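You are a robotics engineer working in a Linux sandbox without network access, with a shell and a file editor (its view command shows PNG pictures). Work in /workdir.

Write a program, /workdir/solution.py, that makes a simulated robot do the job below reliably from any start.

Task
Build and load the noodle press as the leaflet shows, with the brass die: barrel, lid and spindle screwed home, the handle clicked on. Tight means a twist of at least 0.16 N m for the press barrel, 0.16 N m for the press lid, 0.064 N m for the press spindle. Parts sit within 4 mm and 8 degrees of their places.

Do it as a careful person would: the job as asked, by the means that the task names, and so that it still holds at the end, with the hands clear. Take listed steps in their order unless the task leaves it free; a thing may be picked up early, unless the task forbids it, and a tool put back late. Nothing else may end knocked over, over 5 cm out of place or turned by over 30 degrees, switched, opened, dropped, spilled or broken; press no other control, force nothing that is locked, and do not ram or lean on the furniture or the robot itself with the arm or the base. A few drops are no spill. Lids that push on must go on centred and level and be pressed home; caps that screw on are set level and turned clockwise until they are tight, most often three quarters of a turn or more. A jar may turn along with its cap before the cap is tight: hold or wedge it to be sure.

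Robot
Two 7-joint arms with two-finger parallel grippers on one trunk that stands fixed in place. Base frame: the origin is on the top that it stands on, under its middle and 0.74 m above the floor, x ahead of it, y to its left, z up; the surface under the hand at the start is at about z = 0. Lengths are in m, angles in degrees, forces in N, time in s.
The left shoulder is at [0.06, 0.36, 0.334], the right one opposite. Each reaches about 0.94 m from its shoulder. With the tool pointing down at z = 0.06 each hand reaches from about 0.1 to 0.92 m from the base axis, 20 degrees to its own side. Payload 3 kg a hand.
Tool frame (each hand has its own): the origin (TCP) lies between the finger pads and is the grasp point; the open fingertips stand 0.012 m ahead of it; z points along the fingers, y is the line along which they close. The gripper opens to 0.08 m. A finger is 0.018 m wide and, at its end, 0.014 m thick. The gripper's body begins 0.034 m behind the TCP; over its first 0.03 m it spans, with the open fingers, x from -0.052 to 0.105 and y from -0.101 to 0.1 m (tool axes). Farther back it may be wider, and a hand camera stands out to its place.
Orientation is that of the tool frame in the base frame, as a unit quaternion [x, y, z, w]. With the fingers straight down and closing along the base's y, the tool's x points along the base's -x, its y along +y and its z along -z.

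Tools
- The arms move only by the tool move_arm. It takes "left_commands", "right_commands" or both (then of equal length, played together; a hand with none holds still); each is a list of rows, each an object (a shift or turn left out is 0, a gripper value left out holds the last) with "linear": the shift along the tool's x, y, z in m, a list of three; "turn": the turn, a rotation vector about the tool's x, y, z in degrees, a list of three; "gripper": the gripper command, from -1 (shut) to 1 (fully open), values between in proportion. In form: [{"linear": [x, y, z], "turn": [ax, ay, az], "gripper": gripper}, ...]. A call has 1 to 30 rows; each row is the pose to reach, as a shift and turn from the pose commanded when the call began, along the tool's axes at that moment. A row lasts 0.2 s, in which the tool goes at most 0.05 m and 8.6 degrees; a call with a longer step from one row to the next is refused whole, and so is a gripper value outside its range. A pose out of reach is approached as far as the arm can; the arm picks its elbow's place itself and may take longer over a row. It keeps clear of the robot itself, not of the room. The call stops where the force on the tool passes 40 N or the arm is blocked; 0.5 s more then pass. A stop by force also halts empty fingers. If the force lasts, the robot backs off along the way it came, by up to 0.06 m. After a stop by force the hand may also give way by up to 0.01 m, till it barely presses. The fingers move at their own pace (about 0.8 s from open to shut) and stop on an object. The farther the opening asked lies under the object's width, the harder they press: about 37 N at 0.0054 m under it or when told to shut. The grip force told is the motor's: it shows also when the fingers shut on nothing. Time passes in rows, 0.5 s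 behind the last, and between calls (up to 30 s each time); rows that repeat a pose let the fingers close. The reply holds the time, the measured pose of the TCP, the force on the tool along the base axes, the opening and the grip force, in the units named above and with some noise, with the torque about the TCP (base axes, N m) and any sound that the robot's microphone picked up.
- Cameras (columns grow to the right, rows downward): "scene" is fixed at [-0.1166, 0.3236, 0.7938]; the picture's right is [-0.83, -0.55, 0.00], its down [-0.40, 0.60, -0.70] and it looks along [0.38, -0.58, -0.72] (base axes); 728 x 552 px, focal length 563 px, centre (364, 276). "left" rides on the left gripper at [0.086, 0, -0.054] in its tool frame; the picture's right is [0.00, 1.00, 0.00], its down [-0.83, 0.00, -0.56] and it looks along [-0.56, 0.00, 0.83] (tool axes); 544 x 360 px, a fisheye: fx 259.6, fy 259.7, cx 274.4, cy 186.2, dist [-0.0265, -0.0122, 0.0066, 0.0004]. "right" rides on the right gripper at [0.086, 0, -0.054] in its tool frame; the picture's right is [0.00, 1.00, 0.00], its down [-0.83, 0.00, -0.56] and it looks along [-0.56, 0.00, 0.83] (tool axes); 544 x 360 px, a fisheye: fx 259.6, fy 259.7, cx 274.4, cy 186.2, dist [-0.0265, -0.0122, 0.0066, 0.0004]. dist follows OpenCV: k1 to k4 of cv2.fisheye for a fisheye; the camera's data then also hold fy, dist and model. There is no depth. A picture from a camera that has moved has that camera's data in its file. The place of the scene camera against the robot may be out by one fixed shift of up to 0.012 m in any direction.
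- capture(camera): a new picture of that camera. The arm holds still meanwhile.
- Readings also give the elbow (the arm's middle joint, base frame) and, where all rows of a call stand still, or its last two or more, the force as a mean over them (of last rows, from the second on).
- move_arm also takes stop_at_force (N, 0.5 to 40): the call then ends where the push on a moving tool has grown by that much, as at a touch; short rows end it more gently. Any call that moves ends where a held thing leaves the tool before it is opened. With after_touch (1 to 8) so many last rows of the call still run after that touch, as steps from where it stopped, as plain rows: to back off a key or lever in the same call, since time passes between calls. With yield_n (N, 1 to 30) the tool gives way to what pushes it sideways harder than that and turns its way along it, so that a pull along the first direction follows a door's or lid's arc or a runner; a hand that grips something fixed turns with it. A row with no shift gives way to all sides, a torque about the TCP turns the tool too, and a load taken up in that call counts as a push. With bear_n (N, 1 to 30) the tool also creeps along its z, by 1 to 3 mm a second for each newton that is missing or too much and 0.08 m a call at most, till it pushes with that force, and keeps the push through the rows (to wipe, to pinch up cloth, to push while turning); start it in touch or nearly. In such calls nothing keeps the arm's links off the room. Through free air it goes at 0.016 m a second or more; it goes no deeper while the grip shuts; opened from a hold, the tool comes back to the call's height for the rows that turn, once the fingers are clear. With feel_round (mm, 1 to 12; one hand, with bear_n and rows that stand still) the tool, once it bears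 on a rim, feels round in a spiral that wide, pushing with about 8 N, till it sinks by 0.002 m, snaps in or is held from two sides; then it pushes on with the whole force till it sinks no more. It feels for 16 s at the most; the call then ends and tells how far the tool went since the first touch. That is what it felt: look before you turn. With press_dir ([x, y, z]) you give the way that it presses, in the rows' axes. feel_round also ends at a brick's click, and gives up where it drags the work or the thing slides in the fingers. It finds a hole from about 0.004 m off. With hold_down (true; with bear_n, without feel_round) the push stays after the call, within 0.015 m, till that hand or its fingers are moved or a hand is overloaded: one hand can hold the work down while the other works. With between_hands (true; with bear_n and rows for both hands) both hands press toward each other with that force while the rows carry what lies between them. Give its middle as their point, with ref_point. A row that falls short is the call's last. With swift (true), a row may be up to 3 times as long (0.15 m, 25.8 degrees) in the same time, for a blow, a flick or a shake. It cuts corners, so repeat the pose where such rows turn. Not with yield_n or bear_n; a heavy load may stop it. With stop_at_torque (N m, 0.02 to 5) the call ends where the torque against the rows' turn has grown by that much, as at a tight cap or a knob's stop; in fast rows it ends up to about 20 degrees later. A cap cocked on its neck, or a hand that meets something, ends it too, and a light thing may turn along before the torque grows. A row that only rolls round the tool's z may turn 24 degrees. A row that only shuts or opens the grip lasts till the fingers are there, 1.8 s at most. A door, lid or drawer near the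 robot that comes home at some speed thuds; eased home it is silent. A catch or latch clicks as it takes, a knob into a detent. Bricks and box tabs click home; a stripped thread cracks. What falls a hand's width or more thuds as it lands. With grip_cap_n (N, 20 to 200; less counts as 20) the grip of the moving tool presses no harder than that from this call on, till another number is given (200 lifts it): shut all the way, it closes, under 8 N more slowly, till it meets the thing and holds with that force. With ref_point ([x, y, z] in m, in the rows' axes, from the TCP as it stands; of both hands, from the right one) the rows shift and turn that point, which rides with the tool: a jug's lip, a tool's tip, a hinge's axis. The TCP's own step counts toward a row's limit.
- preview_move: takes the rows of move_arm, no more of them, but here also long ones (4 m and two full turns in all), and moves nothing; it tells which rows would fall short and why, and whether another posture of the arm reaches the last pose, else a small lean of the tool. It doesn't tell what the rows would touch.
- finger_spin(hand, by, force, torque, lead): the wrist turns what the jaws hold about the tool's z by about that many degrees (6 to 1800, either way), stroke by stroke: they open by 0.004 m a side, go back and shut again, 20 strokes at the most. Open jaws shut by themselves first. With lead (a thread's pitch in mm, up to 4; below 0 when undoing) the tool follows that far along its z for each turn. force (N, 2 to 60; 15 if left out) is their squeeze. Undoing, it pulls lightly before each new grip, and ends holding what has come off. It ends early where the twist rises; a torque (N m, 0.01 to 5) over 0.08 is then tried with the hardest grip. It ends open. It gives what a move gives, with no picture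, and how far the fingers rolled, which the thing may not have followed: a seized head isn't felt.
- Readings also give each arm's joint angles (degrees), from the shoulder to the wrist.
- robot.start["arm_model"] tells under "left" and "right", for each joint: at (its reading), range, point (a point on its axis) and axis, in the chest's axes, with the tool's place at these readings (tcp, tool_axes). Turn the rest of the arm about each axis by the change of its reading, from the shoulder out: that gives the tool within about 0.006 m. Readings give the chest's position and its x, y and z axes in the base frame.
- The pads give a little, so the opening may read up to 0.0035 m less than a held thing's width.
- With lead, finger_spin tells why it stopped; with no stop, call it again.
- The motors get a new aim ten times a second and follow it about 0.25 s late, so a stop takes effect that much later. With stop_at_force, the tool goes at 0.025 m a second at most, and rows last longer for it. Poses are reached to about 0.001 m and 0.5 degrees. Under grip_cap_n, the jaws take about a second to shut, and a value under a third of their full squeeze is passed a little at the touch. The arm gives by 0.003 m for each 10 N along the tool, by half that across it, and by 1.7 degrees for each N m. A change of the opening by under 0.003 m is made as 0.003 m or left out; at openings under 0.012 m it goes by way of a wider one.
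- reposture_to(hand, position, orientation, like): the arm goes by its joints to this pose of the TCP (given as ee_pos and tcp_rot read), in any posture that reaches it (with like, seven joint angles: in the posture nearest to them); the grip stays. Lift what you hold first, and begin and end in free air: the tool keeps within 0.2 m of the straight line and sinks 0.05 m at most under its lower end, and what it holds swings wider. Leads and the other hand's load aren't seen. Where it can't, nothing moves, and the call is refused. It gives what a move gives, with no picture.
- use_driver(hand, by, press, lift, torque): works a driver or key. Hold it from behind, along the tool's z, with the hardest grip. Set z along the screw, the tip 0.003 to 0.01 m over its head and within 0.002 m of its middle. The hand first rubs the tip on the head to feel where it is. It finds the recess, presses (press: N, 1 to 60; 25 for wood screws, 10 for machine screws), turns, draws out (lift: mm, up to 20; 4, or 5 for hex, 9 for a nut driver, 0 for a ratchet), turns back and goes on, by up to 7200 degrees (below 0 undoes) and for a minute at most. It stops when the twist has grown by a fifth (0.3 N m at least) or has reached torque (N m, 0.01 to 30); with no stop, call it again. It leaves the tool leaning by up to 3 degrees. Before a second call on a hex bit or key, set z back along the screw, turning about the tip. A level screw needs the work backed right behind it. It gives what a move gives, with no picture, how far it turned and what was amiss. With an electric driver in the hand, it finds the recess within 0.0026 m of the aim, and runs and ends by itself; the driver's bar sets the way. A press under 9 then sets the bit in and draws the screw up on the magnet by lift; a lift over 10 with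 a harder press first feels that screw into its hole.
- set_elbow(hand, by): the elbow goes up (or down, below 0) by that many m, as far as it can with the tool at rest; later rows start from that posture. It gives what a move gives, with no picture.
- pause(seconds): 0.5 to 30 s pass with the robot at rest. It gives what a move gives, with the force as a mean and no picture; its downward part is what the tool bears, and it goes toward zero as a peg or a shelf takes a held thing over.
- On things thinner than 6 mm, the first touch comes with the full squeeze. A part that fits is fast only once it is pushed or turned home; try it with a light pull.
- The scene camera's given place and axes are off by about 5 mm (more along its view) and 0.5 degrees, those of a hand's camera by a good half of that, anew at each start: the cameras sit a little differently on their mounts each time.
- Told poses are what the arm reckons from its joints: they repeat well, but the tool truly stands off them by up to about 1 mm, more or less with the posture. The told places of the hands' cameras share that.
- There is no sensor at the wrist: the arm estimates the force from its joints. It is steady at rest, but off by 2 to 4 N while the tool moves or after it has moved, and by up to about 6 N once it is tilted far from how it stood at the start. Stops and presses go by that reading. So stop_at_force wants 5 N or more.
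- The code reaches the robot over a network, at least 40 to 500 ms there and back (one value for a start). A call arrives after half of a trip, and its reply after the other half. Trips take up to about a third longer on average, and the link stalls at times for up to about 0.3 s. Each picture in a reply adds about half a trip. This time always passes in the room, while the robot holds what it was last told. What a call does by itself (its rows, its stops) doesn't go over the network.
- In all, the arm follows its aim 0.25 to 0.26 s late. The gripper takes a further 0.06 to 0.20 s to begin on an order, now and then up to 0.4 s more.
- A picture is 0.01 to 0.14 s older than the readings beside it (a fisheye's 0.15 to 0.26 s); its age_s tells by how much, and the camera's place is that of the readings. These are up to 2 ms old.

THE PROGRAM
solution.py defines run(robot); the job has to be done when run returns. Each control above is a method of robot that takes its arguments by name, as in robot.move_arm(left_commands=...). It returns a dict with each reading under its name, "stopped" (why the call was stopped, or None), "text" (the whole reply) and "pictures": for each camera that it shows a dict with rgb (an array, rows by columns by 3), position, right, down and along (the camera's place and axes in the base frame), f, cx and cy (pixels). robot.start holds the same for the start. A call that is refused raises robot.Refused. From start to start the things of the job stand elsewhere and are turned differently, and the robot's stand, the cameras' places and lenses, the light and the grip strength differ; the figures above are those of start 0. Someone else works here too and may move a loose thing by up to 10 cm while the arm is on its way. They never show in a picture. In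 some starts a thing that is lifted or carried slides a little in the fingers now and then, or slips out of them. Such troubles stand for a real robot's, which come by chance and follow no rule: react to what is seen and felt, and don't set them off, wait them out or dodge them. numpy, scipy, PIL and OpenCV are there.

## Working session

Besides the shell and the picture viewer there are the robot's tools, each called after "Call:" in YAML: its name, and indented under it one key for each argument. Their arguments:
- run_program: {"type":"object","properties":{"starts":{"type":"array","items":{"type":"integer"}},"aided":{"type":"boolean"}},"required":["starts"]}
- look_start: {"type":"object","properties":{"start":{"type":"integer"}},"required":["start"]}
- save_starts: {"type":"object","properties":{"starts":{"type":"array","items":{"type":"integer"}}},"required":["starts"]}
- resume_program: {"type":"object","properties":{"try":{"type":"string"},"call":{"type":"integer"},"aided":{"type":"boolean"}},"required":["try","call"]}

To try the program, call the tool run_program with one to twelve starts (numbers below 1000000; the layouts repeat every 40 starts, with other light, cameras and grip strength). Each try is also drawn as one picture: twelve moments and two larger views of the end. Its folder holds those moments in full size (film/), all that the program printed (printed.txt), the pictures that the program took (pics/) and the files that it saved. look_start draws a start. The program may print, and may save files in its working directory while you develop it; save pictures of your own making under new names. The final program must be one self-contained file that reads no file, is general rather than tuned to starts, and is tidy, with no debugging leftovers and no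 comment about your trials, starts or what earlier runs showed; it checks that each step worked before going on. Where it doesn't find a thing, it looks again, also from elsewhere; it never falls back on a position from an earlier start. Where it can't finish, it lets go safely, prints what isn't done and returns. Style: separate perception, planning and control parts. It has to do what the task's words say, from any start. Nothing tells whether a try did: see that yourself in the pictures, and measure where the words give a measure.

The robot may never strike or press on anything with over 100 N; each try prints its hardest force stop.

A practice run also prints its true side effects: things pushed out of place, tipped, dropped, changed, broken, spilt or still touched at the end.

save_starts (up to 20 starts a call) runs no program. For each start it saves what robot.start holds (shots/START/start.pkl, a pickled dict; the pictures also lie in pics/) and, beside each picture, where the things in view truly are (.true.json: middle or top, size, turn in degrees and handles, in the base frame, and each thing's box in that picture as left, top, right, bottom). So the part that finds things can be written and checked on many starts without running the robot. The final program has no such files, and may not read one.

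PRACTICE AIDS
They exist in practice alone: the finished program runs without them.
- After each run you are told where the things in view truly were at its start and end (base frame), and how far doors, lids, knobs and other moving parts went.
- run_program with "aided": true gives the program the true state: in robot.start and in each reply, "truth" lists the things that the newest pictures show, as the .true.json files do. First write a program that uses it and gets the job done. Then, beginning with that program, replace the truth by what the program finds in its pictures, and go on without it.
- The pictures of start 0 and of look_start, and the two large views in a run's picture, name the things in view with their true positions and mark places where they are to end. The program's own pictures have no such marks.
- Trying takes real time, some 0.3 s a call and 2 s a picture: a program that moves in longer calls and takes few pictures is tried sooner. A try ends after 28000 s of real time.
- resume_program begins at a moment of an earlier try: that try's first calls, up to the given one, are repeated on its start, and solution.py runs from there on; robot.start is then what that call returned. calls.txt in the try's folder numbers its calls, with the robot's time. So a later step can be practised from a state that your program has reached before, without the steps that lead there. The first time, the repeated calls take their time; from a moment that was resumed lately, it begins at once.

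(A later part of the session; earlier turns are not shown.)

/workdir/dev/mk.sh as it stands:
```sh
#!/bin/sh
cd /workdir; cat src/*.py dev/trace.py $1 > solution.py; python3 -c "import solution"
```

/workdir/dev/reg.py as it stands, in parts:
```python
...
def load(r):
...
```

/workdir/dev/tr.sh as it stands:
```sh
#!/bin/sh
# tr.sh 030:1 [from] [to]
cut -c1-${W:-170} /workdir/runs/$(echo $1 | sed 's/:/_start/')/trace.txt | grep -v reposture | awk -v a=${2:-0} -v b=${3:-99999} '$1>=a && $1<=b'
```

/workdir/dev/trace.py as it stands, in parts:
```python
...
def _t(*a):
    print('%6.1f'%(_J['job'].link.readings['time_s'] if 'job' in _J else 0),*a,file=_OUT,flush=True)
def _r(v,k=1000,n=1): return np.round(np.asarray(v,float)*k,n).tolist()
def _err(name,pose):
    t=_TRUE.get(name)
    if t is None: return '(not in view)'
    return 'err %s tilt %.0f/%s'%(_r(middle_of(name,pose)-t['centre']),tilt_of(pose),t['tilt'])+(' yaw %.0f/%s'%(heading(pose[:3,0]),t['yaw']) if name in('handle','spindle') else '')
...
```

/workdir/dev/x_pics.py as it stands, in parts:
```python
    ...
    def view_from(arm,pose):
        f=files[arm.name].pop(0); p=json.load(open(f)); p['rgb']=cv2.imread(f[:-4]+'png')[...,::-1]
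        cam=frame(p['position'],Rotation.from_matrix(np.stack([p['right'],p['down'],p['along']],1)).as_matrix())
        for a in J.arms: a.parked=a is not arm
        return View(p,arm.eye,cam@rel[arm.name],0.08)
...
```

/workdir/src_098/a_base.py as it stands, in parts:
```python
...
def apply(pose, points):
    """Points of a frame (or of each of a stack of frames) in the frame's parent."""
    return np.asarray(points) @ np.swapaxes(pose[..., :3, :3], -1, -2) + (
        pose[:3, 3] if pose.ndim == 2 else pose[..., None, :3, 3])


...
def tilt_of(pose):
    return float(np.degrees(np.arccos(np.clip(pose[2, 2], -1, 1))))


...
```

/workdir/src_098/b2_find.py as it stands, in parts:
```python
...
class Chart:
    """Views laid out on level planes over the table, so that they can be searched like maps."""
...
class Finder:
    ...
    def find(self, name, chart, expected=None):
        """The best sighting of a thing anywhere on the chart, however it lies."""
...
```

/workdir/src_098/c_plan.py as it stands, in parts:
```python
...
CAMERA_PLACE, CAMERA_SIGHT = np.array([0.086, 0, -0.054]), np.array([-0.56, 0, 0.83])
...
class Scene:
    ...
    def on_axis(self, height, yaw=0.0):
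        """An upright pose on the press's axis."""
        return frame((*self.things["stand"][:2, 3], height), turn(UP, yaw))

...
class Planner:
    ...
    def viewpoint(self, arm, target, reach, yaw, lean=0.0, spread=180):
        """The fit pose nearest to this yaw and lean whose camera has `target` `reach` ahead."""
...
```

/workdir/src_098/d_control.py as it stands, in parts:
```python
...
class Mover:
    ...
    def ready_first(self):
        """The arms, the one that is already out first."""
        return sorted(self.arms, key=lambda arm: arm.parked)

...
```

View /workdir/runs/099_start417/film.png

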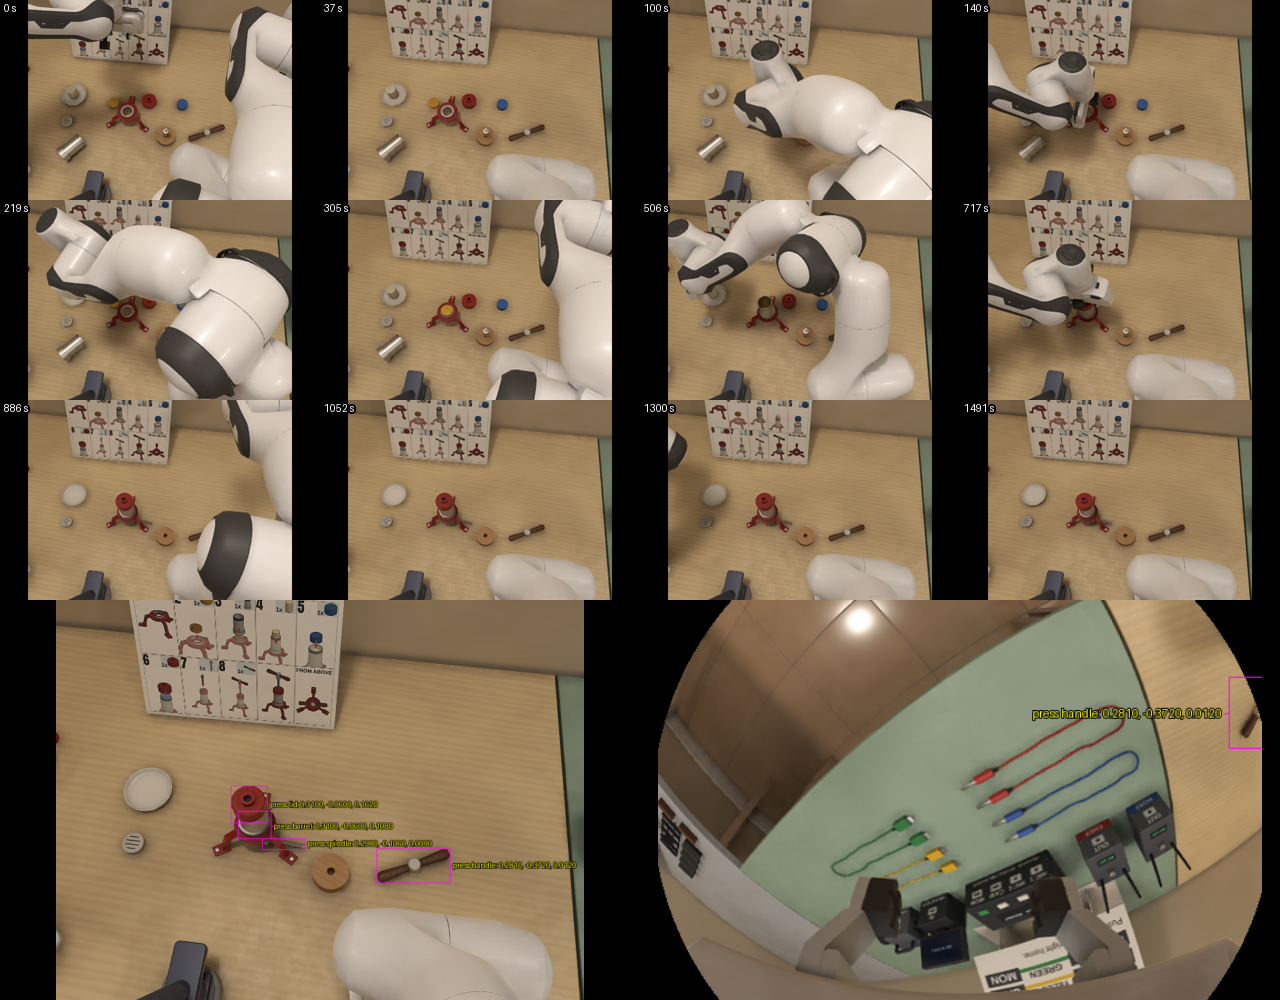

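```bash
cd /workdir && cat dev/sheet.py; python3 - <<'E'
import glob,json,numpy as np
C={int(l.split()[0]):l.split() for l in open('runs/099_start417/calls.txt')}
caps=[k for k,v in C.items() if v[3]=='capture']
fs=sorted(glob.glob('runs/099_start417/pics/*.json'),key=lambda f:int(f.split('/')[-1].split('_')[0]))[3:]
print(len(caps),len(fs))
print(' | '.join('%s c%d %.0fs %s'%(f.split('/')[-1][:-5].replace('_left','L').replace('_right','R'),k,float(C[k][1]),np.round(json.load(open(f))['position'],2).tolist()) for f,k in list(zip(fs,caps))[17:]).replace(', ',','))
print([k for k,v in C.items() if v[3]=='pause'])
E
```

```text
import sys,cv2,numpy as np,glob
run=sys.argv[1].replace(':','_start'); ids=sys.argv[2].split(','); cols=int(sys.argv[3]) if len(sys.argv)>3 else 3
ims=[]
for i in ids:
    f=glob.glob('/workdir/runs/%s/pics/%03d_*.png'%(run,int(i)))[0]; im=cv2.imread(f); im=cv2.resize(im,(544,360)); cv2.putText(im,i,(5,22),0,.7,(0,255,255),2); ims.append(im)
while len(ims)%cols: ims.append(ims[0]*0)
cv2.imwrite('/workdir/v/a.png',np.vstack([np.hstack(ims[k:k+cols]) for k in range(0,len(ims),cols)]))
125 125
091L c70 156s [0.19,0.05,0.3] | 101R c77 177s [0.34,-0.06,0.15] | 110R c85 189s [0.34,-0.06,0.09] | 129R c102 213s [0.27,-0.01,0.34] | 133R c105 219s [0.39,-0.07,0.34] | 141L c112 242s [0.41,0.1,0.11] | 150L c120 254s [0.41,0.09,0.05] | 155L c124 262s [0.28,0.03,0.14] | 169L c136 291s [0.33,0.02,0.18] | 178R c144 313s [0.23,0.07,0.12] | 187R c152 326s [0.23,0.07,0.06] | 206R c170 355s [0.07,0.16,0.34] | 211R c174 364s [0.21,-0.03,0.31] | 214R c177 374s [0.35,0.1,0.16] | 222R c184 388s [0.35,0.1,0.1] | 227R c189 399s [0.37,-0.02,0.09] | 236R c197 417s [0.33,-0.14,0.25] | 252R c211 498s [0.3,0.03,0.24] | 257R c215 509s [0.4,0.1,0.18] | 270R c228 526s [0.4,0.1,0.12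] | 275R c232 533s [0.31,-0.15,0.29] | 281R c238 550s [0.31,-0.15,0.27] | 290L c246 574s [0.41,-0.18,0.14] | 300L c256 589s [0.41,-0.18,0.08] | 305L c260 596s [0.33,0.02,0.25] | 311L c266 607s [0.33,0.02,0.27] | 314L c269 616s [0.45,-0.2,0.11] | 323L c277 628s [0.45,-0.2,0.05] | 327L c281 638s [0.33,0.03,0.23] | 354L c306 748s [0.27,0.01,0.27] | 357L c309 754s [0.31,-0.16,0.2] | 365L c316 765s [0.3,-0.16,0.14] | 383L c334 793s [0.33,-0.07,0.34] | 387L c337 799s [0.22,-0.13,0.34] | 390L c340 806s [0.35,0.04,0.4] | 393L c343 812s [0.2,-0.04,0.4] | 396L c346 819s [0.35,0.02,0.44] | 399L c349 823s [0.35,0.2,0.44] | 402L c352 828s [0.35,0.38,0.44] | 405L c355 832s [0.35,0.56,0.44] | 413R c362 851s [0.35,-0.02,0.44] | 416R c365 855s [0.35,-0.2,0.44] | 419R c368 860s [0.35,-0.38,0.44] | 422R c371 864s [0.35,-0.56,0.44] | 425R c374 873s [0.41,-0.01,0.44] | 428R c377 878s [0.41,-0.19,0.44] | 431R c380 882s [0.41,-0.37,0.44] | 435R c383 886s [0.41,-0.55,0.44] | 442L c390 905s [0.41,0.01,0.44] | 445L c393 909s [0.41,0.19,0.44] | 448L c396 914s [0.41,0.37,0.44] | 451L c399 918s [0.41,0.55,0.44] | 455L c403 931s [0.35,0.66,0.18] | 459L c406 938s [0.54,0.75,0.34] | 462L c409 944s [0.43,0.68,0.34] | 466L c413 960s [0.51,0.61,0.19] | 473L c420 979s [0.54,0.66,0.34] | 476L c423 985s [0.43,0.6,0.34] | 481L c427 1005s [0.43,0.65,0.17] | 484L c430 1011s [0.42,0.69,0.34] | 487L c433 1017s [0.3,0.63,0.34] | 490L c436 1024s [0.37,0.66,0.15] | 493L c439 1029s [0.49,0.66,0.34] | 496L c442 1035s [0.37,0.59,0.34] | 499L c445 1042s [0.35,0.6,0.13] | 504L c449 1052s [0.59,0.57,0.08] | 507L c452 1059s [0.49,0.66,0.34] | 510L c455 1065s [0.38,0.59,0.34] | 515L c460 1075s [0.43,0.66,0.34] | 518L c463 1082s [0.31,0.59,0.34] | 522L c467 1096s [0.41,0.85,0.11] | 525L c470 1104s [0.48,0.79,0.34] | 529L c473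 1110s [0.37,0.73,0.34] | 532L c476 1117s [0.48,0.54,0.13] | 536L c480 1127s [0.43,0.67,0.34] | 539L c483 1134s [0.32,0.61,0.34] | 542L c486 1139s [0.38,0.6,0.17] | 545L c489 1146s [0.53,0.69,0.34] | 548L c492 1152s [0.42,0.63,0.34] | 552L c496 1163s [0.57,0.58,0.11] | 568L c511 1187s [0.42,0.66,0.34] | 571L c514 1193s [0.31,0.59,0.34] | 575L c518 1212s [0.46,0.7,0.15] | 584L c526 1232s [0.55,0.69,0.34] | 587L c529 1238s [0.44,0.63,0.34] | 590L c532 1245s [0.46,0.51,0.13] | 594L c536 1255s [0.48,0.66,0.34] | 597L c539 1261s [0.37,0.6,0.34] | 600L c542 1267s [0.41,0.58,0.15] | 607L c549 1277s [0.41,0.59,0.09] | 612L c554 1287s [0.43,0.67,0.34] | 615L c557 1293s [0.32,0.61,0.34] | 619L c560 1300s [0.52,0.64,0.18] | 622L c563 1306s [0.43,0.68,0.34] | 625L c566 1312s [0.32,0.61,0.34] | 628L c569 1318s [0.4,0.6,0.18] | 632L c573 1329s [0.49,0.55,0.13] | 647L c588 1357s [0.39,0.72,0.34] | 650L c591 1363s [0.28,0.65,0.34] | 655L c595 1373s [0.44,0.59,0.18] | 659L c599 1385s [0.43,0.69,0.34] | 662L c602 1392s [0.32,0.63,0.34] | 665L c605 1398s [0.34,0.68,0.14] | 677L c617 1417s [0.47,0.64,0.34] | 680L c620 1423s [0.36,0.58,0.34] | 689L c628 1450s [0.3,0.74,0.25] | 692L c631 1457s [0.13,0.48,0.34] | 695L c634 1463s [0.25,0.47,0.17]
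[89, 90, 91, 92, 93, 94, 95, 96, 97, 156, 157, 158, 159, 160, 161, 162, 163, 164, 321, 322, 323, 324, 325, 326, 327, 328, 329, 504, 505, 506, 580, 581, 582]
```

```bash
cd /workdir && python3 dev/sheet.py 099:417 187,206,211,365,383,387,390,393,499 3; sed -n '150,166p;314,336p' runs/099_start417/calls.txt | awk '{printf "%s:%s:%s ",$1,$2,$4}'
```

```text
150:323.6:move_arm 151:325.7:move_arm 152:326.0:capture 153:328.0:move_arm 154:328.5:preview_move 155:330.4:move_arm 156:331.7:pause 157:332.9:pause 158:334.2:pause 159:335.5:pause 160:336.8:pause 161:338.1:pause 162:339.5:pause 163:340.9:pause 164:342.1:pause 165:343.3:move_arm 166:345.1:move_arm 314:763.6:move_arm 315:765.1:move_arm 316:765.4:capture 317:767.5:move_arm 318:769.5:move_arm 319:771.3:preview_move 320:774.4:move_arm 321:775.7:pause 322:776.9:pause 323:778.2:pause 324:779.6:pause 325:780.9:pause 326:782.1:pause 327:783.4:pause 328:784.7:pause 329:786.0:pause 330:787.2:move_arm 331:788.7:move_arm 332:789.2:preview_move 333:792.4:move_arm 334:792.7:capture 335:793.3:preview_move 336:798.7:move_arm 
```

View /workdir/v/a.png

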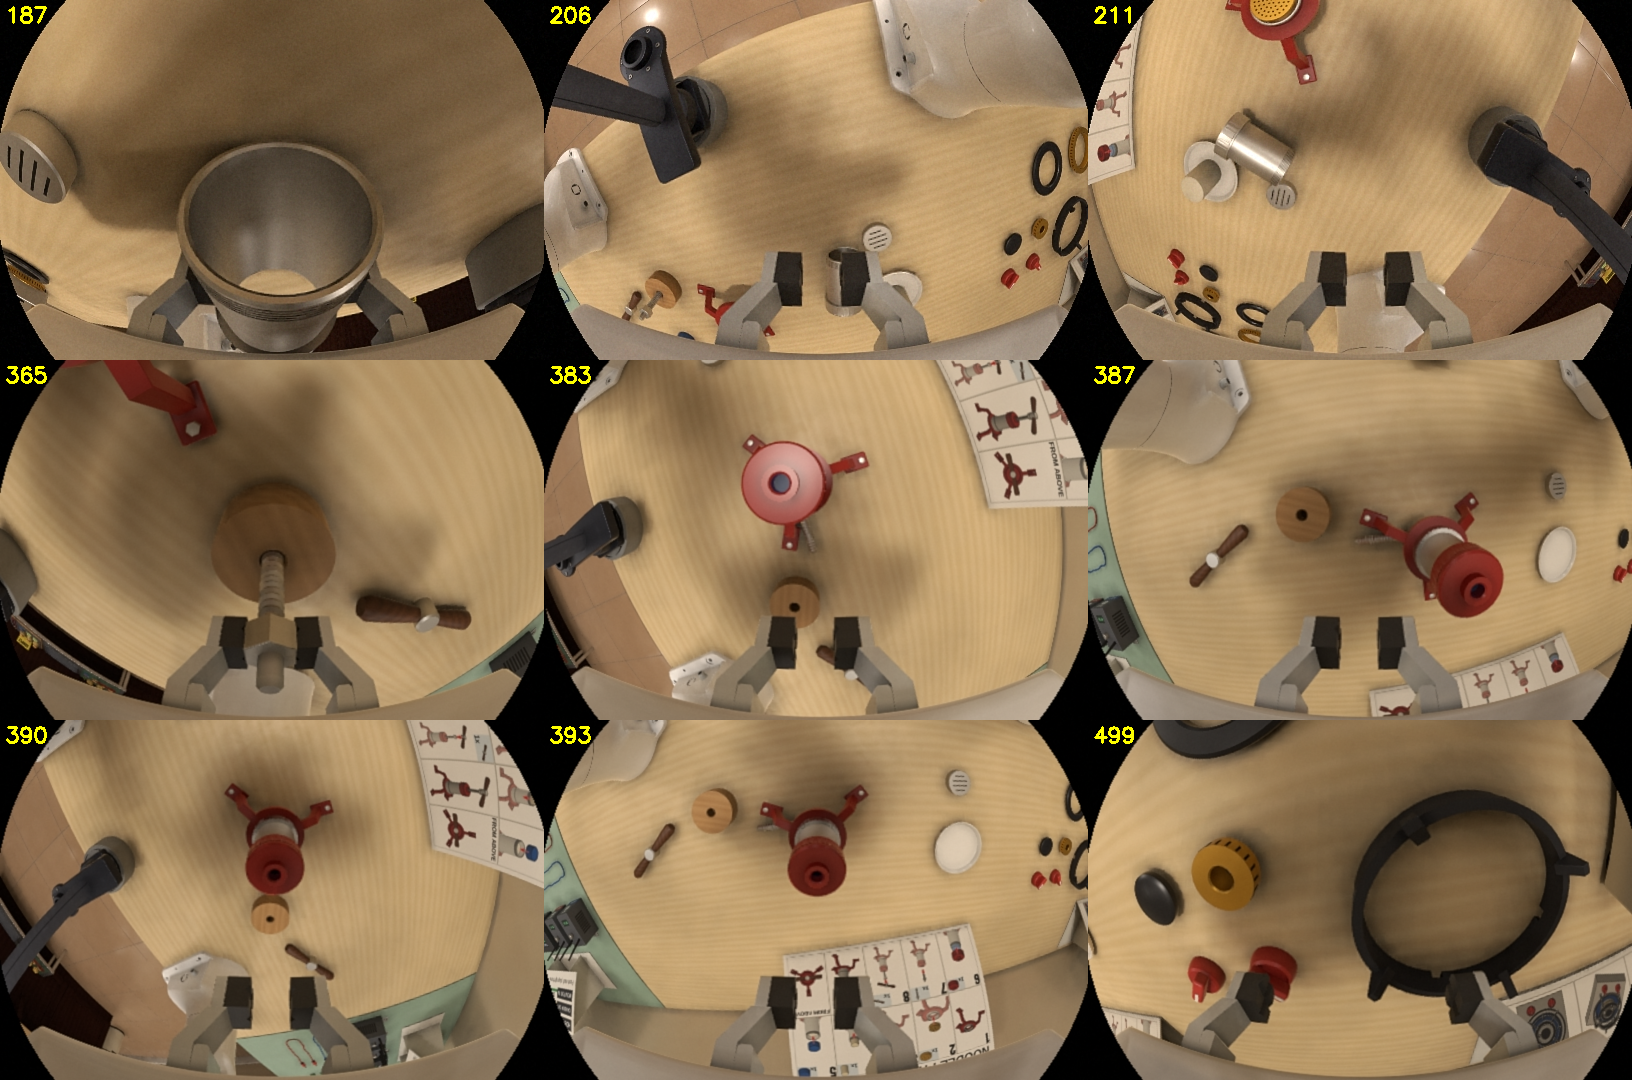

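```bash
cd /workdir && sed -n 1,235p src/b2_find.py
```

```text
def bodies(cones):
    return [cone.surface(rings=2, around=20) for cone in cones]


def grown(mask, pixels):
    return cv2.dilate(mask, np.ones((2 * int(pixels) + 1,) * 2, np.uint8)) > 0


def share_of(batches, presumed, weight=50):
    """The mean of some batches of values, drawn toward a presumed one if they are few."""
    values = np.concatenate(batches)
    return (values.sum() + presumed * weight) / (len(values) + weight)


def likeness_of(name, pose, views, others):
    """How much of a thing's silhouette has its colour; and how far that colour ends at the
    silhouette and gives way to the bare table."""
    kind, inside, beside, beyond, wood = KINDS[name], [], [], [], []
    mirrors = name == "barrel" and abs(pose[2, 2]) > 0.9   # on end, it shows the table, darkened
    top = apply(pose, surface_of(name))[:, 2].max()
    roofs = [body for body in bodies(others) if body[:, 2].min() > top]
    for view in views:
        shape, roof = view.cover(bodies(cones_of(name, pose))), view.cover(roofs, spare=1)
        core = view.cover(bodies(cone.placed(pose) for cone in kind.plain or kind.solids))
        if np.any(core * roof):   # go by whatever shows of it
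            core = shape * (1 - roof)
        width = 1 + 0.004 * view.focal[0] / distance(view.camera, pose)
        edge, near, far = (grown(shape, 2 + step * width) for step in range(3))
        seen = view.free > 0
        bare = seen & (view.cover(bodies(others), spare=2) == 0)
        within = seen & ~grown(1 - core, 1)
        dark = np.clip(-4 * view.shine[within] - 0.4, 0, 1)
        inside.append(np.maximum(likeness(view.tint[within], kind.colour), mirrors * dark))
        close, distant = (view.tint[bare & band] for band in (near & ~edge, far & ~near))
        beside.append(likeness(close, kind.colour))
        beyond.append(likeness(distant, kind.colour))
        wood.append(likeness(distant, "wood"))
    spill = max(share_of(beside, 0.2) - share_of(beyond, 0.2), 0)
    return share_of(inside, 0.0, 10), share_of(wood, 0.8) * (1 - spill)


def facing(views, point, count=4):
    """The nearest few of the views that have this point in sight."""
    return sorted((view for view in views if sample(view.free, view.project(point[None]))[0]),
                  key=lambda view: np.linalg.norm(view.camera[:3, 3] - point))[:count]


def hub_likeness(pose, view):
    """How well the handle's hub suits this pose: by its outline, and by its flat ends, which
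    shine evenly but for the dark socket in the lower one."""
    pose, _ = refine("handle", pose, [view], [0.008 * X, 0.008 * Y])
    pose, merit = refine("hub", pose, [view], [0.001 * X, 0.001 * Y])
    for height, outward in ((0, -1), (23, 1)):
        sight = unit(view.camera[:3, 3] - apply(pose, height / 1000 * UP))
        if outward * sight @ pose[:3, 2] > 0.6:
            face, middle = (sample(view.light, view.project(circle.placed(pose).surface()))
                            for circle in (ring(8.3, height), ring(2.5, height)))
            merit *= np.interp(face.std(), (0.13, 0.25), (1, 0.4))
            merit *= 1 if (np.median(face) - middle.mean() > 0.25) == (height == 0) else 0.7
    return merit


class Chart:
    """Views laid out on level planes over the table, so that they can be searched like maps."""

    CELL = 0.003

    def __init__(self, views, middle=(0.39, 0.0), half=(0.35, 0.75)):
        self.views = views
        self.corner = np.subtract(middle[:2], half)
        cells = np.indices(np.rint(2 * np.array(half) / self.CELL).astype(int) + 1)
        self.places = self.corner + self.CELL * np.moveaxis(cells, 0, -1)

    def layers(self, colour, height, hidden):
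        """For each view: where it sees the colour at this height, where it sees at all, and
        how steeply it looks down."""
        points = np.dstack([self.places, np.full(self.places.shape[:2], height)])
        for view in self.views:
            pixels = view.project(points)
            seen = sample(view.free * (1 - view.cover(bodies(hidden), spare=2)), pixels)
            yield (likeness(sample(view.tint, pixels), colour), seen,
                   unit(view.camera[:3, 3] - points)[..., 2])

    def mosaic(self, colour, height, hidden):
        """Where the colour shows at this height, going by the steepest views, and where any
        view sees at all."""
        total = weight = 0
        for like, seen, steep in self.layers(colour, height, hidden):
            total, weight = total + like * seen * steep ** 8, weight + seen * steep ** 8
        known = np.minimum(weight / 0.02, 1).astype(np.float32)
        return (total / (weight + 1e-6) * known).astype(np.float32), known

    @cached_property
    def openness(self):
        """How much of the table around each place is bare wood."""
        wood, known = (ndimage.uniform_filter(each, 41) for each in self.mosaic("wood", 0.0, ()))
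        return (wood + 0.02) / (known + 0.04)

    def sections(self, name, pose, heights):
        """The signed distance from a thing's solids, on small level grids around the origin."""
        ticks = np.arange(-38, 39) * self.CELL
        points = np.stack(np.meshgrid(ticks, ticks, heights, indexing="ij"), -1)
        return np.min([cone.clearance(points) for cone in cones_of(name, pose)], axis=0)

    def candidates(self, name, rest, hidden, count=4):
        """The likeliest poses of a thing that rests on the table at the angle `rest`."""
        kind, pose = KINDS[name], resting(name, rest)
        heights = np.arange(0.001, 0.1, 0.003)
        sections = self.sections(name, pose, heights)
        areas = np.sum(sections < 0, axis=(0, 1))
        like, known = self.mosaic(kind.colour, heights[areas > 0.93 * areas.max()][-1], hidden)

        def share(mask):
            hits, seen = (cv2.filter2D(each, -1, mask / mask.sum(), borderType=cv2.BORDER_CONSTANT)
                          for each in (like, known))
            return hits / (seen + 0.1)

        yaws = np.arange(0, (kind.period or 1) if rest % 180 == 0 else 180, 10)
        plans = [ndimage.rotate(sections.min(axis=2), yaw, reshape=False, order=1, cval=1.0)
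                 for yaw in yaws]
        scores = np.array([share(plan < 0) - share(np.abs(plan - 0.009) < 0.005) for plan in plans])
        scores *= np.minimum(0.4 + 1.5 * self.openness, 1)
        best, score = np.argmax(scores, axis=0), np.max(scores, axis=0)
        peaks = np.argwhere((score == ndimage.maximum_filter(score, 13))
                            & (score > max(0.15, 0.5 * score.max())))
        peaks = sorted(map(tuple, peaks), key=lambda cell: -score[cell])[:count]
        return [resting(name, rest, yaws[best[cell]] + flip, self.places[cell])
                for cell in peaks for flip in ((0,) if rest % 180 == 0 else (0, 180))]


class Clutter:
    """Whatever else stands on the table, as the distance from it.

    Its footprint is where no view sees wood, apart from the known things and their shadows.  It
    is taken to be no taller than it is wide, and to slope away as a propped-up leaflet does.
    """

    CELL = 0.006
    TALLEST = 0.28

    def __init__(self, chart, known):
        self.chart, self.known = chart, known
        wood = sightings = 0
        for like, seen, _ in chart.layers("wood", 0.0, [cone.padded(0.01) for cone in known]):
            wood = np.maximum(wood, ndimage.uniform_filter(like * seen, 3))
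            sightings = sightings + seen
        footprint = ndimage.binary_opening((wood < 0.5) & (sightings > 0.9), np.ones((3, 3)))
        footprint = ndimage.binary_closing(footprint, np.ones((3, 3)))[::2, ::2]
        labels, _ = ndimage.label(footprint)
        widths = np.sqrt(np.bincount(labels.ravel()))[labels] * self.CELL
        depths = np.zeros(footprint.shape)
        for row in range(1, len(depths)):
            depths[row] = (depths[row - 1] + self.CELL) * footprint[row]
        slope = 1.8 * ndimage.maximum_filter1d(depths, 9, axis=1)
        self.heights = np.minimum(np.minimum(slope, widths), self.TALLEST) * footprint
        levels = np.arange(0, self.TALLEST + 0.08, self.CELL)
        self.field = ndimage.distance_transform_edt(levels >= self.heights[..., None]) * self.CELL
        self.corner = np.append(chart.corner, 0.0)
        self.wood = ndimage.uniform_filter(wood, 9)[::2, ::2]
        self.widths = widths * footprint

    def without(self, cones):
        """The clutter that is left when something in it has been recognised."""
        return Clutter(self.chart, self.known + cones)

    def under(self, points, layer):
        cells = (points - self.corner) / self.CELL
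        return ndimage.map_coordinates(layer, cells[:, :2].T, order=0)

    def bare(self, points):
        """Which of these points lie over wood that was in plain sight."""
        return self.under(points, self.wood) > 0.7

    def bulky(self, points):
        """Which of these points lie in something far bigger than any part."""
        return self.under(points, self.widths) > 0.13

    def clearance(self, points):
        cells = np.moveaxis((points - self.corner) / self.CELL, -1, 0)
        return ndimage.map_coordinates(self.field, cells, order=1, mode="nearest") - self.CELL / 2


@dataclass
class Sighting:
    """A pose, and the shares of: the outline that lies on edges, the silhouette that has the right
    colour, and the surroundings that show only the table."""
    pose: np.ndarray
    support: float = 0.0
    fill: float = 1.0
    free: float = 1.0
    odds: float = 1.0

    @property
    def score(self):
        return self.odds * self.support * self.fill * self.free ** 2


CARRIERS = {"dough": ("saucer", 0.004), "spindle": ("block", 0.006)}


def wood_tone(views):
    """The chroma that most of the table has in these views."""
    points = box_points(np.linspace(0.15, 0.5, 30), np.linspace(-0.6, 0.5, 80), (0,))
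    pixels = [view.project(points) for view in views]
    return np.median(np.vstack([sample(view.chroma, each)[sample(view.free, each) > 0.99]
                                for view, each in zip(views, pixels)]), axis=0)


class Finder:
    """Finds the things of the job in views, given what the scene already holds."""

    def __init__(self, scene):
        self.scene = scene

    def others(self, name, near=None):
        """The solids of the other things, or only of those that stand near a place."""
        cones = self.scene.cones(other for other in self.scene.things if other != name)
        return [cone for cone in cones
                if near is None or np.linalg.norm((cone.start - near)[:2]) < 0.15]

    def settle(self, name, pose, views, reach=0.008):
        """Fit a thing that rests near `pose`, sliding and turning it where it lies."""
        middle = middle_of(name, pose)
        views = facing(views, middle)
        if not views:
            return Sighting(pose)
        swing = 9 if abs(pose[2, 2]) < 0.9 or KINDS[name].period else 0
        swing = 30 if name == "spindle" and pose[2, 2] > 0.9 else swing
        turns, pivot = [swing * UP] * (swing > 0), middle
        if propped(name, pose):
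            turns.append(8 * pose[:3, 0])
            pivot = min(apply(pose, surface_of(name)), key=lambda point: point[2])
        pose, support = refine(name, pose, views, [reach * X, reach * Y], turns, pivot,
```

```bash
cd /workdir && sed -n '/^class Kind/,/^def /p' src/a_base.py | grep -v "^$" | head -110; sed -n '/    def viewpoint/,/    def grip_poses/p' src/c_plan.py
```

```text
class Kind:
    """What is known beforehand of a kind of thing."""
    colour: str
    solids: tuple         # a few cones that enclose it
    trim: str = ""        # a second colour, if some of it has one
    edges: tuple = ()     # the cones whose rims and flanks show in a picture, if not its solids
    plain: tuple = ()     # the cones that show its colour, if not its solids
    core: tuple = ()      # cones that hide what is behind them, but have no edges of their own
    hollow: Cone = None   # the space inside it that can be looked into
    rests: tuple = (0,)   # the angles about its x axis at which it can rest, the likeliest first
    period: int = 0       # the turn about its axis after which it looks the same; 0 if it is round
    least: float = 0.08   # the lowest score at which it counts as seen
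    lookalike: float = 0.17   # the score that other things may reach which merely resemble it
    @property
    def faintest(self):
        """The lowest score at which it counts as seen once it has proved hard to see."""
        return 0.4 * self.least
    @property
    def colours(self):
        return (self.colour, self.trim) if self.trim else (self.colour,)
    @property
    def height(self):
        return max(cone.end[2] for cone in self.solids)
KINDS = {
    "stand": Kind(
        "red", lathe((40, 55), (40, 63), (26, 63), (26, 72)) + stand_legs(),
        edges=(*lathe((39.7, 53.7), (39.7, 61.7)), ring(25.8, 71.2),
               *(ring(3.8, 6.5, 0.086 * level(leg)[:2]) for leg in LEGS)),
        plain=stand_legs(), period=120),
    "saucer": Kind("steel", lathe((40, 0), (50, 13)), edges=(ring(50, 13),)),
    "block": Kind("beech", lathe((35, 0), (35, 30))),
    "die": Kind(
        "brass", lathe((22, 0), (22, 14)), edges=lathe((21, 0), (22, 1), (22, 13), (21, 14)),
        plain=lathe((7, 12), (7, 14)), rests=(0, 90), lookalike=0.33),
    "barrel": Kind(
        "steel", lathe((29, 0), (29, 19), (25.5, 19), (25.5, 92)),
        edges=(*lathe((29, 0), (29, 19), (25.6, 19), (25.6, 91), (24.6, 92)),
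               ring(22.8, 92), ring(20.8, 20), ring(26, 0.1)),
        hollow=drum(0.0228, 0.019, 0.1), rests=(92.7, 0, 180), least=0.15),
    "dough": Kind("cream", lathe((20, 0), (20, 60)), edges=lathe((20, 0.5), (20, 58.5)),
                  rests=(0, 90), least=0.15),
    "piston": Kind(
        "blue", lathe((22, 0), (22, 24)),
        edges=lathe((19.8, 0), (21.8, 2), (21.8, 23), (20.8, 24)), rests=(0, 90)),
    "lid": Kind(
        "red", lathe((29, 0), (29, 27), (12, 27), (12, 37)),
        edges=(*lathe((29.5, 0), (29, 25.5), (27, 27.5), (12, 27.5), (12, 37)),
               ring(5.9, 37), ring(25.5, 0.1)),
        rests=(0, 90, 180)),
    "spindle": Kind(
        "steel", lathe((6, 0), (6, 72), (10.5, 72), (10.5, 86), (5, 86), (5, 100)),
        edges=(*lathe((5.8, 0), (5.8, 72)), *hexagonal(0.0115, 0.072, 0.086),
               *lathe((5, 86), (5, 99), (4, 100))),
        plain=lathe((6, 40), (6, 84), (10, 84), (10, 86), (5, 86), (5, 100)),
        core=lathe((10.3, 72.5), (10.3, 85.5)), rests=(86.7,), period=60, lookalike=0.2),
    "handle": Kind(
        "walnut", lathe((13, 0), (13, 23)) + handle_grips(), trim="steel",
        edges=HUB_EDGES + handle_grips(), plain=handle_grips(), rests=(0, 90, 180), period=180,
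        least=0.15),
}
SHAPES = {**KINDS, "hub": Kind("steel", HUB_EDGES, core=handle_grips())}
def box_points(xs, ys, zs):
    def viewpoint(self, arm, target, reach, yaw, lean=0.0, spread=180):
        """The fit pose nearest to this yaw and lean whose camera has `target` `reach` ahead."""
        choices = np.array([(swing, tip) for swing in range(-spread, spread + 1, 15)
                            for tip in (0, -15, 15, -30, 30)])
        tools = np.array([frame(target, hand_axes(yaw + swing, lean + tip))
                          @ frame(-CAMERA_PLACE - reach * CAMERA_SIGHT) for swing, tip in choices])
        costs = self.rate(arm, tools, hand_points(arm.gap), hover=0.01)
        costs += np.abs(choices) @ (1 / 60, 1 / 12)
        return tools[np.argmin(costs)] if np.isfinite(costs.min()) else None

    def grip_poses(self, pose, step):
```

```bash
cd /workdir && sed -n 235,300p src/b2_find.py; sed -n '/    def shoves/,/    def ascent/p' src/c_plan.py
```

```text
        pose, support = refine(name, pose, views, [reach * X, reach * Y], turns, pivot,
                               self.others(name, middle))
        return Sighting(pose, support, *likeness_of(name, pose, views, self.others(name)))

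    def find(self, name, chart, expected=None):
        """The best sighting of a thing anywhere on the chart, however it lies."""
        kind = KINDS[name]
        hidden = self.scene.cones(other for other in self.scene.things
                                  if other != name and kind.colour in KINDS[other].colours)
        guesses = [(pose, 1.0 if rest == kind.rests[0] else 0.85)
                   for rest in kind.rests for pose in chart.candidates(name, rest, hidden)]
        carrier, height = CARRIERS.get(name, (None, 0))
        if carrier in self.scene.things:
            seat = frame(self.scene.things[carrier][:3, 3] + height * UP)
            guesses = [(shifted(pose, height * UP * (distance(pose, seat) < 0.05)), 0.8 * odds)
                       for pose, odds in guesses] + [(seat, 1.1)]
        if expected is not None:
            guesses.append((expected, 1.1))
        sightings = [self.weigh(name, self.settle(name, pose, chart.views), odds)
                     for pose, odds in guesses]
        if name == "barrel":
            sightings += self.comb(name, sightings, chart.views)
        if name == "spindle":
            sightings += self.prop_up(name, sightings, chart.views)
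        best = max(sightings, key=lambda sighting: sighting.score, default=Sighting(np.eye(4)))
        if name == "handle" and best.score > kind.faintest:
            return self.roll(best, chart.views)
        rivals = [best, replace(self.settle(name, best.pose, chart.views, 0.004), odds=best.odds)]
        if 180 in kind.rests and abs(best.pose[2, 2]) > 0.9:
            flipped = on_table(name, best.pose[:3, :3] @ turn(X, 180), middle_of(name, best.pose))
            rivals.append(replace(self.settle(name, flipped, chart.views), odds=0.85 * best.odds))
        return max(rivals, key=lambda sighting: sighting.score)

    def comb(self, name, sightings, views):
        """Colour misleads on a shiny part: around doubtful sightings, try it at every heading."""
        places = []
        for sighting in sorted(sightings, key=lambda sighting: -sighting.score):
            place = middle_of(name, sighting.pose)
            if not 0.05 < sighting.score < 0.3:
                break
            if all(np.linalg.norm((place - other)[:2]) > 0.015 for other in places):
                places.append(place)
        poses = [resting(name, KINDS[name].rests[0], yaw, place)
                 for place in places[:3] for yaw in range(0, 360, 18)]
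        return [self.weigh(name, self.settle(name, pose, views, 0.015), 1.0) for pose in poses]

    def prop_up(self, name, sightings, views):
        """Where a long part seems to lie against something, try it with either end up on that."""
        poses = [resting(name, rest, heading(sighting.pose[:3, 0]), middle_of(name, sighting.pose))
                 for sighting in sightings if abs(sighting.pose[2, 2]) < 0.1
                 for rest in (60, 74, 106)]
        fits = [self.weigh(name, self.settle(name, pose, views, 0.015), 0.8) for pose in poses
                if clearance_from(self.others(name), apply(pose, surface_of(name))) < 0.008]
        return [fit for fit in fits if fit.score > 2 * KINDS[name].least]

    def roll(self, sighting, views):
        """The handle's grips look the same however it is rolled about them; go by its hub."""
        axes, place = sighting.pose[:3, :3], middle_of("handle", sighting.pose)
        poses = [on_table("handle", axes @ turn(X, angle), place) for angle in range(0, 360, 90)]
        pose = max(poses, key=lambda pose: (1 + 0.1 * pose[2, 2]) * sum(
            hub_likeness(pose, view) for view in facing(views, place, 2)))
        return replace(self.settle("handle", pose, views, 0.004), odds=sighting.odds)

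    def weigh(self, name, sighting, odds):
        """Lower the odds of a sighting at the table's outskirts, where something else stands, and
        where it may be a lookalike because the table is not known to have been bare there."""
    def shoves(self, name, shift):
        """Yields each arm's best way to give a part this shift, with its cost."""
        pose, way = self.scene.things[name], unit(shift)
        skin, points = apply(pose, surface_of(name)), hand_points(self.SHOVE_OPENING)
        top = np.append(middle_of(name, pose)[:2], skin[:, 2].max())
        swings, leans, _ = box_points(range(0, 360, 30), self.SHOVE_LEANS, (0,)).T
        shorts = FINGERTIP + 0.015 * (leans < -55)   # reaching in flat, only to its near side
        above = np.array([frame(top, hand_axes(heading(way) + swing, lean)) @ frame(-short * UP)
                          for swing, lean, short in zip(swings, leans, shorts)])
        fingers = apply(above, finger_points(self.SHOVE_OPENING))
        above[:, 2, 3] += top[2] - fingers[..., 2].min(axis=1)
        backward = (skin @ way).min() - (fingers @ way).max(axis=1) - 0.006
        behind = shifted(above, np.outer(backward, way) - 0.6 * top[2] * UP)
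        askew = 0.7 * (swings % 180 > 0) + 0.8 * (swings % 90 > 0)
        in_the_way = clearance_from(cones_of(name, pose), apply(behind, points)) < 0.003
        rolls = 45 < tilt_of(pose) < 135 and abs(way @ pose[:3, 2]) < 0.95
        tools = np.concatenate([behind, above])
        doubts = np.concatenate([np.where(in_the_way, np.inf, askew), askew + (9 if rolls else 2)])
        for arm in self.arms:
            costs = doubts + sum(self.rate(arm, shifted(tools, share * shift), points, (name,),
                                           lengthwise=True) for share in (0, 0.5, 1)) / 1.5
            best = np.argmin(costs)
            yield costs[best], Shove(arm, tools[best], shift, best >= len(behind))

    def shove(self, name):
        """How to get a hemmed-in part into the open, in a way that has not been tried here."""
        pose = self.scene.things[name]
        lengthwise = heading(pose[:3, 2 if tilt_of(pose) > 45 else 0])
        shifts = np.array([reach * level(lengthwise + swing)
                           for swing in range(0, 360, 30) for reach in (0.035, 0.065, 0.1)])
        shifts = shifts[self.sweeps(name, shifts)]
        attempts = [frame(pose[:3, 3], turn(UP, heading(shift))) for shift in shifts]
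        outlooks = []
        for shift, attempt in zip(shifts, attempts):
            after = shifted(pose, shift)
            room = self.scene.clearance(apply(after, surface_of(name)), (name,))
            grasps = self.grasps(name, after, spares=(0.018,))
            outlooks.append((grasps[0].cost if grasps else 10) - 30 * min(room, 0.05)
                            + 2 * self.doubt(attempt))
        best, least = None, np.inf
        for index in np.argsort(outlooks):
            if outlooks[index] + 2 < least:
                for cost, shove in self.shoves(name, shifts[index]):
                    if outlooks[index] + cost < least:
                        best, least = (shove, attempts[index]), outlooks[index] + cost
        if best is None:
            raise Trouble(f"the {name} can't be taken where it lies")
        self.failures.append(best[1])
        return best[0]

    def ascent(self, arm, pose, slants):
```

```bash
cd /workdir && cat > dev/x_417.py <<'E'

def _body(J,cfg):
    J.scene.things.pop('spindle',None)
    foot=J.scene.on_axis(0.0)[:3,3]; allv=[]
    for arm in J.mover.ready_first[:1]:
        for yaw in range(-180,180,45):
            for reach,lean in ((0.22,15),):
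                pose=J.planner.viewpoint(arm,foot,reach,yaw,lean,20)
                _t(arm.name,yaw,reach,lean,None if pose is None else (_r(apply(pose,CAMERA_PLACE)-foot,1,2),round(180-tilt_of(pose))))
                if pose is not None:
                    v=J.lookout.view_from(arm,pose); allv.append(v)
                    s=J.lookout.finder.find('spindle',Chart([v],foot,(0.1,0.1)))
                    _t('   pic',len(_LOG)-1,'%.2f sup %.2f fill %.2f free %.2f'%(s.score,s.support,s.fill,s.free),_err('spindle',s.pose))
    s=J.lookout.finder.find('spindle',Chart(allv,foot,(0.1,0.1)))
    _t('   all','%.2f sup %.2f fill %.2f free %.2f'%(s.score,s.support,s.fill,s.free),_err('spindle',s.pose))
E
echo '{"run":"099:417","name":"spindle"}' > dev/resume.json; dev/mk.sh "dev/x_pics.py dev/x_417.py"
```

```text
(no output)
```

Call:
resume_program:
  try: "099_start417"
  call: 331
  aided: true

```text
start 417: the program ran to its end; ended at 863 s after 22 calls; force stops 0; side effects: np barrel was dropped, not set down; np spindle was dropped, not set down; picture: runs/100_start417/film.png
truly, at the start (base frame, m): brass vermicelli die middle [0.362, 0.011, 0.007], turned -87.0 degrees; rice dough roll middle [0.378, 0.182, 0.034], turned 67.0 degrees; press piston middle [0.387, -0.266, 0.012], turned 35.0 degrees; press barrel middle [0.158, 0.129, 0.027], turned -39.0 degrees; press lid middle [0.385, -0.131, 0.019], turned 134.0 degrees; press spindle middle [0.245, -0.214, 0.056], turned -112.0 degrees; press handle middle [0.281, -0.372, 0.012], turned -63.0 degrees; leaflet middle [0.665, 0.028, 0.133], turned -89.0 degrees; dough saucer middle [0.378, 0.182, 0.007], turned 67.0 degrees; steel ribbon die middle [0.26, 0.18, 0.007], turned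 -90.0 degrees; spindle block middle [0.245, -0.214, 0.015], turned 68.0 degrees
truly, at the end (base frame, m): press barrel middle [0.31, -0.06, 0.108], turned -37.0 degrees; press lid middle [0.31, -0.06, 0.162], turned -107.0 degrees; press spindle middle [0.298, -0.106, 0.009], turned -2.0 degrees; press handle middle [0.281, -0.372, 0.012], turned -63.0 degrees
done
```

```bash
cd /workdir && cp dev/final_098.py solution.py; W=150 dev/tr.sh 100:417 | grep -v " see "
```

```text
 788.7  press [308.9, -59.7, 0.0] [0.9, 0.4, -5.6] [-1.9, 2.8, -4.4]
 788.7 left -180 0.22 15 ([0.2, -0.02, 0.1], 30)
 817.4    pic 0 0.01 sup 0.22 fill 0.79 free 0.24 err [-59.8, -97.1, 47.0] tilt 0/87 yaw 5/-2.0
 817.4 left -135 0.22 15 ([0.15, 0.13, 0.1], 30)
 822.5    pic 1 0.00 sup 0.00 fill 1.00 free 1.00 err [-54.0, -108.4, 47.0] tilt 0/87 yaw 0/-2.0
 822.5 left -90 0.22 15 ([0.02, 0.2, 0.1], 30)
 828.4    pic 2 0.00 sup 0.00 fill 1.00 free 1.00 err [-54.0, -108.4, 47.0] tilt 0/87 yaw 0/-2.0
 828.4 left -45 0.22 15 None
 828.4 left 0 0.22 15 None
 828.4 left 45 0.22 15 None
 828.4 left 90 0.22 15 ([0.03, -0.19, 0.1], 30)
 839.2    pic 3 0.10 sup 0.32 fill 0.56 free 0.85 err [-1.1, -24.0, 0.2] tilt 87/87 yaw -1/-2.0
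 839.2 left 135 0.22 15 ([0.13, -0.15, 0.1], 30)
 844.1    pic 4 0.21 sup 0.42 fill 0.71 free 0.94 err [2.4, -3.8, 0.2] tilt 87/87 yaw 175/-2.0
 844.1    all 0.09 sup 0.27 fill 0.52 free 0.88 err [5.3, -14.8, 0.2] tilt 87/87 yaw 178/-2.0
 863.1 END
```

```bash
cd /workdir && for p in barrel spindle lid handle piston; do echo "$p: $(grep -l "$p slipped" runs/0[6-9]*/printed.txt | sed 's|runs/||;s|/printed.txt||' | tr '\n' ' ')"; done; echo 'def run(robot):
    robot.pause(seconds=0.5)' > solution.py; awk '$4=="pause"{printf "%s ",$1}' runs/095_start333/calls.txt; echo; awk '$4=="pause"{printf "%s ",$1}' runs/093_start308/calls.txt
```

```text
barrel: 070_start90 070_start94 070_start95 072_start127 079_start36 086_start207 099_start417 
spindle: 065_start80 071_start95 072_start132 077_start147 079_start32 080_start39 086_start201 090_start222 093_start308 095_start332 099_start417 
lid: 075_start137 075_start69 079_start36 086_start207 
handle: 065_start53 065_start85 072_start132 073_start26 073_start27 075_start133 076_start147 077_start147 078_start147 080_start39 095_start328 
piston: 065_start6 072_start124 073_start26 076_start146 086_start201 086_start210 092_start236 093_start311 095_start333 098_start404 
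205 206 207 208 209 210 211 212 213 
278 279 280 281 282 283 284 285 286 
```

Call:
resume_program:
  try: "099_start417"
  call: 164

```text
start 417: the program ran to its end; ended at 344 s after 1 calls; force stops 0; side effects: none; picture: runs/101_start417/film.png
truly, at the start (base frame, m): brass vermicelli die middle [0.362, 0.011, 0.007], turned -87.0 degrees; rice dough roll middle [0.378, 0.182, 0.034], turned 67.0 degrees; press piston middle [0.387, -0.266, 0.012], turned 35.0 degrees; press barrel middle [0.158, 0.129, 0.027], turned -39.0 degrees; press lid middle [0.385, -0.131, 0.019], turned 134.0 degrees; press spindle middle [0.245, -0.214, 0.056], turned -112.0 degrees; press handle middle [0.281, -0.372, 0.012], turned -63.0 degrees; leaflet middle [0.665, 0.028, 0.133], turned -89.0 degrees; dough saucer middle [0.378, 0.182, 0.007], turned 67.0 degrees; steel ribbon die middle [0.26, 0.18, 0.007], turned -90.0 degrees; spindle block middle [0.245, -0.214, 0.015], turned 68.0 degrees
truly, at the end (base frame, m): brass vermicelli die middle [0.31, -0.06, 0.074], turned -43.0 degrees; rice dough roll middle [0.378, 0.183, 0.034], turned 68.0 degrees; press piston middle [0.387, -0.266, 0.012], turned 35.0 degrees; press barrel middle [0.302, 0.116, 0.028], turned -109.0 degrees; press lid middle [0.385, -0.131, 0.019], turned 134.0 degrees; press spindle middle [0.245, -0.214, 0.056], turned -112.0 degrees; press handle middle [0.281, -0.372, 0.012], turned -63.0 degrees; steel ribbon die middle [0.259, 0.181, 0.007], turned -90.0 degrees; dough saucer middle [0.378, 0.183, 0.007], turned 68.0 degrees; spindle block middle [0.245, -0.214, 0.015], turned 68.0 degrees; inner cap middle [0.39, 0.435, 0.007], turned -90.0 degrees
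```

Call:
resume_program:
  try: "099_start417"
  call: 197

```text
start 417: the program ran to its end; ended at 419 s after 1 calls; force stops 0; side effects: none; picture: runs/102_start417/film.png
truly, at the start (base frame, m): brass vermicelli die middle [0.362, 0.011, 0.007], turned -87.0 degrees; rice dough roll middle [0.378, 0.182, 0.034], turned 67.0 degrees; press piston middle [0.387, -0.266, 0.012], turned 35.0 degrees; press barrel middle [0.158, 0.129, 0.027], turned -39.0 degrees; press lid middle [0.385, -0.131, 0.019], turned 134.0 degrees; press spindle middle [0.245, -0.214, 0.056], turned -112.0 degrees; press handle middle [0.281, -0.372, 0.012], turned -63.0 degrees; leaflet middle [0.665, 0.028, 0.133], turned -89.0 degrees; dough saucer middle [0.378, 0.182, 0.007], turned 67.0 degrees; steel ribbon die middle [0.26, 0.18, 0.007], turned -90.0 degrees; spindle block middle [0.245, -0.214, 0.015], turned 68.0 degrees
truly, at the end (base frame, m): rice dough roll middle [0.378, 0.183, 0.034], turned 68.0 degrees; press piston middle [0.387, -0.266, 0.012], turned 35.0 degrees; press barrel middle [0.31, -0.06, 0.114], turned -38.0 degrees; press lid middle [0.385, -0.131, 0.019], turned 134.0 degrees; press spindle middle [0.245, -0.214, 0.056], turned -112.0 degrees; press handle middle [0.281, -0.372, 0.012], turned -63.0 degrees; spindle block middle [0.245, -0.214, 0.015], turned 68.0 degrees; steel ribbon die middle [0.259, 0.181, 0.007], turned -90.0 degrees; dough saucer middle [0.378, 0.183, 0.007], turned 68.0 degrees; leaflet middle [0.665, 0.028, 0.133], turned -89.0 degrees
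```

```bash
cd /workdir && sed -n '182,212p' runs/099_start417/calls.txt | awk '{printf "%s:%s:%s ",$1,$2,$4}'; python3 dev/sheet.py 099:417 214,222,227,236 4
```

```text
182:385.9:move_arm 183:387.8:move_arm 184:388.1:capture 185:390.1:move_arm 186:390.6:preview_move 187:397.4:move_arm 188:398.6:move_arm 189:398.9:capture 190:400.7:move_arm 191:405.1:move_arm 192:406.3:move_arm 193:408.4:move_arm 194:409.0:preview_move 195:415.8:move_arm 196:417.0:move_arm 197:417.3:capture 198:418.8:move_arm 199:420.4:move_arm 200:422.0:move_arm 201:424.8:move_arm 202:426.4:move_arm 203:446.6:finger_spin 204:447.7:set_elbow 205:476.1:finger_spin 206:477.2:set_elbow 207:493.0:finger_spin 208:494.1:set_elbow 209:495.6:move_arm 210:497.6:move_arm 211:497.9:capture 212:499.6:preview_move 
```

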